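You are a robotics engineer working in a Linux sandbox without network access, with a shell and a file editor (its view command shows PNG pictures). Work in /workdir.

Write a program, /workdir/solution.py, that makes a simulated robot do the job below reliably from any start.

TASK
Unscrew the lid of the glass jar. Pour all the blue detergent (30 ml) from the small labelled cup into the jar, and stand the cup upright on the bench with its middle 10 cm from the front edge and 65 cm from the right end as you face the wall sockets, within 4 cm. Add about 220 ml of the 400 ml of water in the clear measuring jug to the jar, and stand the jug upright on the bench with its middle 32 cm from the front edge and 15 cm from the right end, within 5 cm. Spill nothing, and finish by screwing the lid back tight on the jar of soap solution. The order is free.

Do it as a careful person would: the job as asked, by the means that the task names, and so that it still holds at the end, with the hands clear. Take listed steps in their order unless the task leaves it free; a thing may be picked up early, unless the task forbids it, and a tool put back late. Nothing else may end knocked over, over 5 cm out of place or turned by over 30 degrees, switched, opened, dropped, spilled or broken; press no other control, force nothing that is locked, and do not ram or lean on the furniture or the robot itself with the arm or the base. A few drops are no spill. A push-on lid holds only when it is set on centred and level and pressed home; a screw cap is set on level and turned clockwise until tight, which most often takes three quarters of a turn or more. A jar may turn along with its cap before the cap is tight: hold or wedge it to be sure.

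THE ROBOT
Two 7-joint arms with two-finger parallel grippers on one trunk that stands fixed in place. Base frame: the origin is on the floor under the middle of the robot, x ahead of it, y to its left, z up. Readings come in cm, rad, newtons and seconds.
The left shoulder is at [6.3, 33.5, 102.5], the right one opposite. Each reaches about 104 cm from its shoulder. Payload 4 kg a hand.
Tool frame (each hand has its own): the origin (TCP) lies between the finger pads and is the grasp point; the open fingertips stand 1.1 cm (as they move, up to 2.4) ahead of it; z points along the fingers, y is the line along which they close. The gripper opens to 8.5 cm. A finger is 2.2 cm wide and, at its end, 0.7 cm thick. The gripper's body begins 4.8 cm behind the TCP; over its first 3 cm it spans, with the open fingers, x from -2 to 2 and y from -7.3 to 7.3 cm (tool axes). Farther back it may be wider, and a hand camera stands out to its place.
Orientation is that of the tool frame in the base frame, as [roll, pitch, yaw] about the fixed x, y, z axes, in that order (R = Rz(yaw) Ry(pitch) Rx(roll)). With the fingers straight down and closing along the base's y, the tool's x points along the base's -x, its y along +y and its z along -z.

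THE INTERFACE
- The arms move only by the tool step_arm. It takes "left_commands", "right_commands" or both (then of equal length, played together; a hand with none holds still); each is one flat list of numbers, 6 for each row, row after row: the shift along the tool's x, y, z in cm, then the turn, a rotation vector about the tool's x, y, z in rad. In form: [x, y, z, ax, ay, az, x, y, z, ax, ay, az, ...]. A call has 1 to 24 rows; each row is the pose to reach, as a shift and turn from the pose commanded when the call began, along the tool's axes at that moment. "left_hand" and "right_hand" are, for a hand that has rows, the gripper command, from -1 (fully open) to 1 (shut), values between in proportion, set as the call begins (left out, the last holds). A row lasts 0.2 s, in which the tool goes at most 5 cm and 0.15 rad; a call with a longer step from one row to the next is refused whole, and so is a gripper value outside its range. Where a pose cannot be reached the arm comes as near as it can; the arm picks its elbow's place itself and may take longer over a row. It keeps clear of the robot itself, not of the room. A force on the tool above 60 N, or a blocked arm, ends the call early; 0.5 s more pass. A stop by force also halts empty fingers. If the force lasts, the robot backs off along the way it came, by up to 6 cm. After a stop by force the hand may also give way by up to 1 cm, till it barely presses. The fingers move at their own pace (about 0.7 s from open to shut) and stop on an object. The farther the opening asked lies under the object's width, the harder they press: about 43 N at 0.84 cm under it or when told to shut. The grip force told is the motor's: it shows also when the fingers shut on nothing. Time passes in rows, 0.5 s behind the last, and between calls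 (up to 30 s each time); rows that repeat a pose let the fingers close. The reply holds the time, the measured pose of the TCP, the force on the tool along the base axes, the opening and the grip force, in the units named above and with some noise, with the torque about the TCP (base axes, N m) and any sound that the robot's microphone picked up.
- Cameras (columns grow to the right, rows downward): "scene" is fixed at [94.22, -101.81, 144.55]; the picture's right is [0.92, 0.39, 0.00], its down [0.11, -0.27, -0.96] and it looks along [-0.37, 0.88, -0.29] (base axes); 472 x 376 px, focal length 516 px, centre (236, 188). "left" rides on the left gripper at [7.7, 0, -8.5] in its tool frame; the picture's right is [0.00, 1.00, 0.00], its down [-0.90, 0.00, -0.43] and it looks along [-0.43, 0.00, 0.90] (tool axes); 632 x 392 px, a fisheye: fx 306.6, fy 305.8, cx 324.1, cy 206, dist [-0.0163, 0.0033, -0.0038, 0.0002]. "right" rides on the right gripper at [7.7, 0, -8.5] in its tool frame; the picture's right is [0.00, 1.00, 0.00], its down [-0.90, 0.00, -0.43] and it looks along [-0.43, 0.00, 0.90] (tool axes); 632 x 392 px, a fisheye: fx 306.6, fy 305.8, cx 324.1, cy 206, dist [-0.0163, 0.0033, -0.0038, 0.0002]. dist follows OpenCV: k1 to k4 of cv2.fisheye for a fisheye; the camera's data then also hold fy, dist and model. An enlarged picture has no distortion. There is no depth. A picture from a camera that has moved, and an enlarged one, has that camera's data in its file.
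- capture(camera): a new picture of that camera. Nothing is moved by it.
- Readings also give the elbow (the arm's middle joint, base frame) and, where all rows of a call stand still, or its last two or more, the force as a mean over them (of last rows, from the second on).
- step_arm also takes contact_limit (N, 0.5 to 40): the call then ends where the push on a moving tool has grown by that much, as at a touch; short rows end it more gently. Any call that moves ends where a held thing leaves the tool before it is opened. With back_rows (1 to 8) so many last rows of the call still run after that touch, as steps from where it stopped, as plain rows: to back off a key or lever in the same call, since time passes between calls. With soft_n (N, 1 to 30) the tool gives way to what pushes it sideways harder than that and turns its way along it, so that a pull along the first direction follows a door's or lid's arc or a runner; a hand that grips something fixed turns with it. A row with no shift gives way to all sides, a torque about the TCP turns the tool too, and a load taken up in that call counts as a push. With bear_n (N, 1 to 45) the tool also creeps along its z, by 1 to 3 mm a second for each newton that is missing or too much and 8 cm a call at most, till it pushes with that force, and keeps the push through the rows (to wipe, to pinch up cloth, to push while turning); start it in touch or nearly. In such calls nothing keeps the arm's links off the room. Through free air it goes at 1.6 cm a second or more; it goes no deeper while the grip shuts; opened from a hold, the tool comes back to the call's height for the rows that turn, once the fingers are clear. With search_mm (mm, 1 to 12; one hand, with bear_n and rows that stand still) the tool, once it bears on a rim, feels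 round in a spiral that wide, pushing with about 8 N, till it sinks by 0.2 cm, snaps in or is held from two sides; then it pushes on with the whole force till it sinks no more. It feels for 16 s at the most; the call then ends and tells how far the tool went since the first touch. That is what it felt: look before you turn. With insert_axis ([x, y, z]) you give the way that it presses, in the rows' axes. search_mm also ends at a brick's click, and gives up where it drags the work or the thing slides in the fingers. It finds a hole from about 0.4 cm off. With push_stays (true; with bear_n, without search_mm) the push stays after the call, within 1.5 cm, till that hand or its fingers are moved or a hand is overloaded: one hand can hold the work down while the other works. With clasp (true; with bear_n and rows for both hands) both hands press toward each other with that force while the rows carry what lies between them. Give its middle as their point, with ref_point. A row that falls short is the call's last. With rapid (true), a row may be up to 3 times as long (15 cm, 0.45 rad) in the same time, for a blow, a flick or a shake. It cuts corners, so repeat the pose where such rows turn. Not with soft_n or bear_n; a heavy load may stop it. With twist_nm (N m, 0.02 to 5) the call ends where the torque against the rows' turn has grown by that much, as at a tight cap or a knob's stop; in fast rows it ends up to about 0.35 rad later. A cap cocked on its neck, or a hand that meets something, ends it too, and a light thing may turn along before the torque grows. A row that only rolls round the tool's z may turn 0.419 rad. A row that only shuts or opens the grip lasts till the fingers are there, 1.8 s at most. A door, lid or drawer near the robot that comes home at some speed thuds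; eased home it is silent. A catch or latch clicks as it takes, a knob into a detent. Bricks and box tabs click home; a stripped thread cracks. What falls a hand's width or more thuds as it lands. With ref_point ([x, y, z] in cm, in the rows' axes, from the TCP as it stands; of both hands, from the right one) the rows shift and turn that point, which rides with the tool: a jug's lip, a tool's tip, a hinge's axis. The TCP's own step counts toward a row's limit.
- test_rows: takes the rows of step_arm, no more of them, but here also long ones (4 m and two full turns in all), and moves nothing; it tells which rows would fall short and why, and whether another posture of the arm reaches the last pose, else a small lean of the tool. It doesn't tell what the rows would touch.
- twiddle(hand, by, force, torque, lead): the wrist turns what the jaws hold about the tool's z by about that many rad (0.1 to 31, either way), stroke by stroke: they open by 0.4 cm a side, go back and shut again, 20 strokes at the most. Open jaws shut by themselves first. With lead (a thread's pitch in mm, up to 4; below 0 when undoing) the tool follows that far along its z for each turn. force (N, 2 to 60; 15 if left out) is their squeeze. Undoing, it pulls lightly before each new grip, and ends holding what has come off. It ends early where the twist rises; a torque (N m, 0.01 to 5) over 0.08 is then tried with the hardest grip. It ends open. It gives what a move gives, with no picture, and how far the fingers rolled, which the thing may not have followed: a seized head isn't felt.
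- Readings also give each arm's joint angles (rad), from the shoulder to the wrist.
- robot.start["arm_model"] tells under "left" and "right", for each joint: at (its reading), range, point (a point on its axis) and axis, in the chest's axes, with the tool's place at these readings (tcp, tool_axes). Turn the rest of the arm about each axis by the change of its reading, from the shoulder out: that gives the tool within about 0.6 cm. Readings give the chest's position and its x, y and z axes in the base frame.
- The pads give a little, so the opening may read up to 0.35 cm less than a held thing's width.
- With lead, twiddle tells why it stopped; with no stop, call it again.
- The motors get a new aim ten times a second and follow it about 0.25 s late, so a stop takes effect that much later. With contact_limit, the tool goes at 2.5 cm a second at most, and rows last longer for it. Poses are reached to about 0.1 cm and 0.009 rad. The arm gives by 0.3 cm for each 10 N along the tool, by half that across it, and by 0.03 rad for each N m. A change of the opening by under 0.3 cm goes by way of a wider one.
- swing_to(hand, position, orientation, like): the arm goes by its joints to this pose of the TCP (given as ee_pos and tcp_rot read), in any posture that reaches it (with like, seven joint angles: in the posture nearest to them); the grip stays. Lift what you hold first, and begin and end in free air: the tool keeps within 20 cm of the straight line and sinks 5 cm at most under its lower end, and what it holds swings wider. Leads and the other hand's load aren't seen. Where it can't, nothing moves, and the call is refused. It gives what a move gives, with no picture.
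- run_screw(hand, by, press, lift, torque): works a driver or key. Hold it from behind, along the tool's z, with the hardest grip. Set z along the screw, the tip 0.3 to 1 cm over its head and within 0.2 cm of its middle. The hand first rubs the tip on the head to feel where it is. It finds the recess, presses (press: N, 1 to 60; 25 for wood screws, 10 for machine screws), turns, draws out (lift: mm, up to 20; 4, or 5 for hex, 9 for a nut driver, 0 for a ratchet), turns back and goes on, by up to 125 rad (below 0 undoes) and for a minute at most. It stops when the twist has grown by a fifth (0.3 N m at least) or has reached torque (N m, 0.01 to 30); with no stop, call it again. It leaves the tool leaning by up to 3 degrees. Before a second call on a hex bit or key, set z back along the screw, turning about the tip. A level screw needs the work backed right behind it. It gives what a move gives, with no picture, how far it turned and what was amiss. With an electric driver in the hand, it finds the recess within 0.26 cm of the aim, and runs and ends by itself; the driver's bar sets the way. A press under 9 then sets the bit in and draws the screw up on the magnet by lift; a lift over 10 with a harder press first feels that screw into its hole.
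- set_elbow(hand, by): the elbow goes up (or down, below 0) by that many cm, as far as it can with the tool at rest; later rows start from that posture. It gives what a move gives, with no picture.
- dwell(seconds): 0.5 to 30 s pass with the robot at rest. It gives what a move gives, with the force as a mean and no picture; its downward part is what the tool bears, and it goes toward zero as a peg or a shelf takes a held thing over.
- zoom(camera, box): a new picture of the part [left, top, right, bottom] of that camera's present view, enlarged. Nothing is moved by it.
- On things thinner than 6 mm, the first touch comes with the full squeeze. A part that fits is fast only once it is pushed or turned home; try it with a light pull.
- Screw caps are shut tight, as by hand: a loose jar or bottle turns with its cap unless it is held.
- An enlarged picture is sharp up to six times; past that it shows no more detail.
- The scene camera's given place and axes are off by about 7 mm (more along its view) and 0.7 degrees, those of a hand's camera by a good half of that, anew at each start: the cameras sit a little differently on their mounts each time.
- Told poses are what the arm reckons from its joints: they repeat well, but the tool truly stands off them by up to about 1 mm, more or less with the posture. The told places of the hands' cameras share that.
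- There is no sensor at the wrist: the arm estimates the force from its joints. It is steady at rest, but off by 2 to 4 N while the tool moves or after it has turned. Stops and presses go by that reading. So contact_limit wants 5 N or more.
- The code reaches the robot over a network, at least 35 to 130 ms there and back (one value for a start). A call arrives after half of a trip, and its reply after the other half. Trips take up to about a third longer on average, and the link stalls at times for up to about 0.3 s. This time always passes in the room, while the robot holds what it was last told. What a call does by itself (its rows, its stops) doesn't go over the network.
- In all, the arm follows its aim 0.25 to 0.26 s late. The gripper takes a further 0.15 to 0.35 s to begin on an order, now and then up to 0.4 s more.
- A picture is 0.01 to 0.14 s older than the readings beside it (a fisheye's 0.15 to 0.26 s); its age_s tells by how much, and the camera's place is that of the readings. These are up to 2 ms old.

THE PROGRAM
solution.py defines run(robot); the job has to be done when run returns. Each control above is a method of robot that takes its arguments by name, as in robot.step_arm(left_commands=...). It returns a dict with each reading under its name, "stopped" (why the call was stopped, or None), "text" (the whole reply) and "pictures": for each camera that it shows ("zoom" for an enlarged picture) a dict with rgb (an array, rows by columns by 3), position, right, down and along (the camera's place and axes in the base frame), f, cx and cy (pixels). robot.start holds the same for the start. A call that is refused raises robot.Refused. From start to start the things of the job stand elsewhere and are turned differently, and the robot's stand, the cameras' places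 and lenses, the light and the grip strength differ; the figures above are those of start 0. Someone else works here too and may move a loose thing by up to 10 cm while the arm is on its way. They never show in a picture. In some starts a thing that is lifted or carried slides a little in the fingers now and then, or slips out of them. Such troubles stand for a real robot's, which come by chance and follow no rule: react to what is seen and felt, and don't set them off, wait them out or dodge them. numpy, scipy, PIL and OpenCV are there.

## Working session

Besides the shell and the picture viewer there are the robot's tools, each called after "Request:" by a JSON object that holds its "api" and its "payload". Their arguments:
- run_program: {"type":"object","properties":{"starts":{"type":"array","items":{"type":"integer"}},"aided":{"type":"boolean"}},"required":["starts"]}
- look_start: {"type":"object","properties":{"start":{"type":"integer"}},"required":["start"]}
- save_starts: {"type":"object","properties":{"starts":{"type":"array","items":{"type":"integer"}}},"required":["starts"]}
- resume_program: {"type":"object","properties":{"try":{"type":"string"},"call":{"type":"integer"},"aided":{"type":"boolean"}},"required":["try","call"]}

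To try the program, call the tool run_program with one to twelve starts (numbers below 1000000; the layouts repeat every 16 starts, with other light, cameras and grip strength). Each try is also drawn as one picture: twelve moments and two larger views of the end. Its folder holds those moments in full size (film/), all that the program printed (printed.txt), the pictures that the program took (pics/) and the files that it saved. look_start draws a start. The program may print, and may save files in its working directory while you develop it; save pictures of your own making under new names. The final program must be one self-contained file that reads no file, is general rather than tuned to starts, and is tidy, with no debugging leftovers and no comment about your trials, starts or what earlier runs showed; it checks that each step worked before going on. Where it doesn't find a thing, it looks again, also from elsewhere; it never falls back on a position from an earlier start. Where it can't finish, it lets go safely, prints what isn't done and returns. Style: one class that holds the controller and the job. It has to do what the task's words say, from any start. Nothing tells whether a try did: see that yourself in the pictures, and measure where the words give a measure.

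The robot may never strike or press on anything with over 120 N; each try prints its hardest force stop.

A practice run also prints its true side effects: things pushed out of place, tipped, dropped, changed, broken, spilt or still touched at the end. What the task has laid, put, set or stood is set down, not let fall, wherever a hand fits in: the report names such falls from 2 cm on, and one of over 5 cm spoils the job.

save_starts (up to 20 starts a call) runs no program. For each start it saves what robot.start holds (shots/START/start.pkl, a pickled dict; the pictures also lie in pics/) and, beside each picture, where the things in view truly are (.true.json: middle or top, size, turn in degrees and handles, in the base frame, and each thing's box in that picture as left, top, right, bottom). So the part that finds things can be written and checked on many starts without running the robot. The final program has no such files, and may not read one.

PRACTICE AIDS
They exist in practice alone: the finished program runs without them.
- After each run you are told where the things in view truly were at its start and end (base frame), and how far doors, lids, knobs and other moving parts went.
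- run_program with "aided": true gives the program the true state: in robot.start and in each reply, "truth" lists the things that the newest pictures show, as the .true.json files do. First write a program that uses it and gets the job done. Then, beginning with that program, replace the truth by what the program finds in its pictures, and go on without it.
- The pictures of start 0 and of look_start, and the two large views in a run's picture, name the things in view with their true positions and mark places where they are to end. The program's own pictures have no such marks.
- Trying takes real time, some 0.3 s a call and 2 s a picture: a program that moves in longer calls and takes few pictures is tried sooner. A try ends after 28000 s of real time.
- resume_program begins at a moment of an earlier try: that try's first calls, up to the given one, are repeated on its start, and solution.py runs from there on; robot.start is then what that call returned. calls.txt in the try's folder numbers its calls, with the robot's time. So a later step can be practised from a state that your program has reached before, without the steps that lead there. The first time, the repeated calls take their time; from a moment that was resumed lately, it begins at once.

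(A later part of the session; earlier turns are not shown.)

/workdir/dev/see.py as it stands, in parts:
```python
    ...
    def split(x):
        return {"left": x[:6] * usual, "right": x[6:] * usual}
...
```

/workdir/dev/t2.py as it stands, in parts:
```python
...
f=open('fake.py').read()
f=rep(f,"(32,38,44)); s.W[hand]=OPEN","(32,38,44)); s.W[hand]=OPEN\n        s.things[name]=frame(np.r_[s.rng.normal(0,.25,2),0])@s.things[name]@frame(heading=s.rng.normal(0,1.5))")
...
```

View /workdir/dev/ends.png

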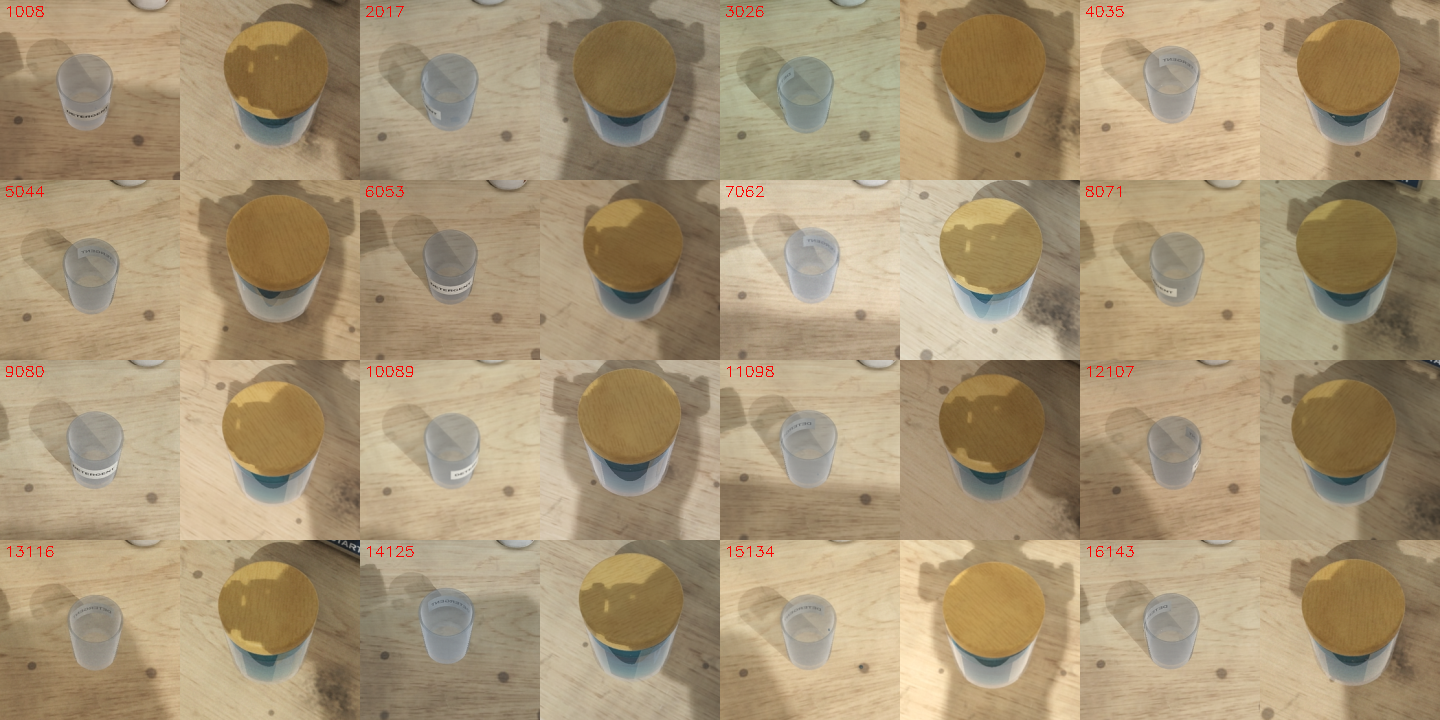

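```bash
cd /workdir; python3 - <<'E'
import glob,cv2,numpy as np
ds=sorted(glob.glob('runs/03[56]_*'),key=lambda d:int(d.split('start')[1]))
T=[]
for d in ds:
    im=cv2.imread(sorted(glob.glob(d+'/film/11_*'))[0]); f=im.astype(int)
    m=cv2.blur(((f[...,0]-f[...,2]>35)&(f[...,1]-f[...,2]>20)).astype(np.float32),(31,31)); y,x=np.unravel_index(m.argmax(),m.shape)
    r=int(im.shape[0]*0.11); p=cv2.copyMakeBorder(im,2*r,2*r,2*r,2*r,0)
    t=cv2.resize(p[y+r-r//4:y+3*r-r//4,x+r:x+3*r],(180,180),interpolation=cv2.INTER_CUBIC); cv2.putText(t,d.split('start')[1],(4,16),0,0.5,(0,0,255),1); T.append(t)
cv2.imwrite('dev/ends_side.png',np.vstack([np.hstack(T[i:i+8]) for i in (0,8)]))
E
cmp solution.py runs/036_start9080/solution.py && cmp solution.py runs/035_start1008/solution.py && echo same; grep -nE "open\(|truth|pickle|print\(|start [0-9]" solution.py; awk 'length>120' solution.py | wc -l; wc -l solution.py; grep -c "^class " solution.py
```

```text
same
427:            print("Not done:", ", ".join(task for task, _ in steps))
429:            print(f"Done, with {self.water:.0f} ml of water in the jar.")
441:                print("Setback:", setback)
0
1180 solution.py
1
```

View /workdir/dev/ends_side.png

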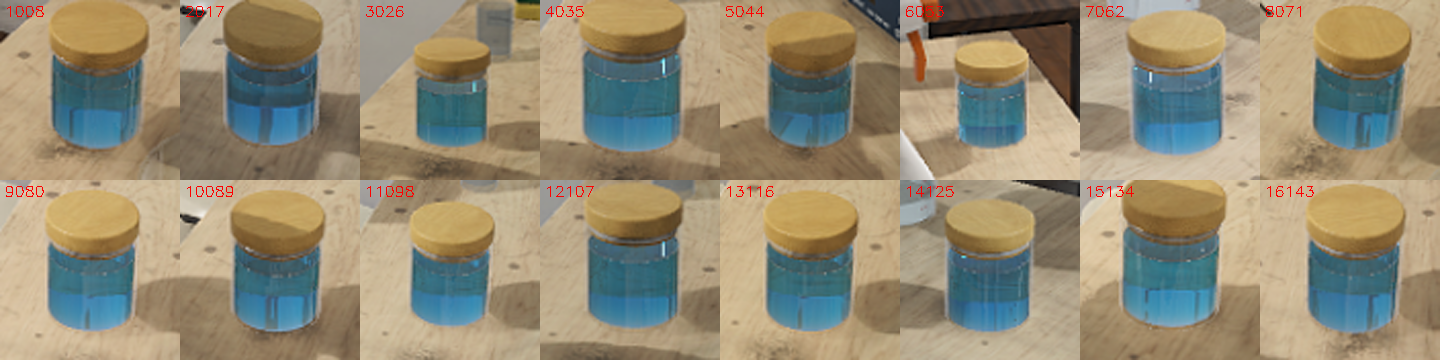

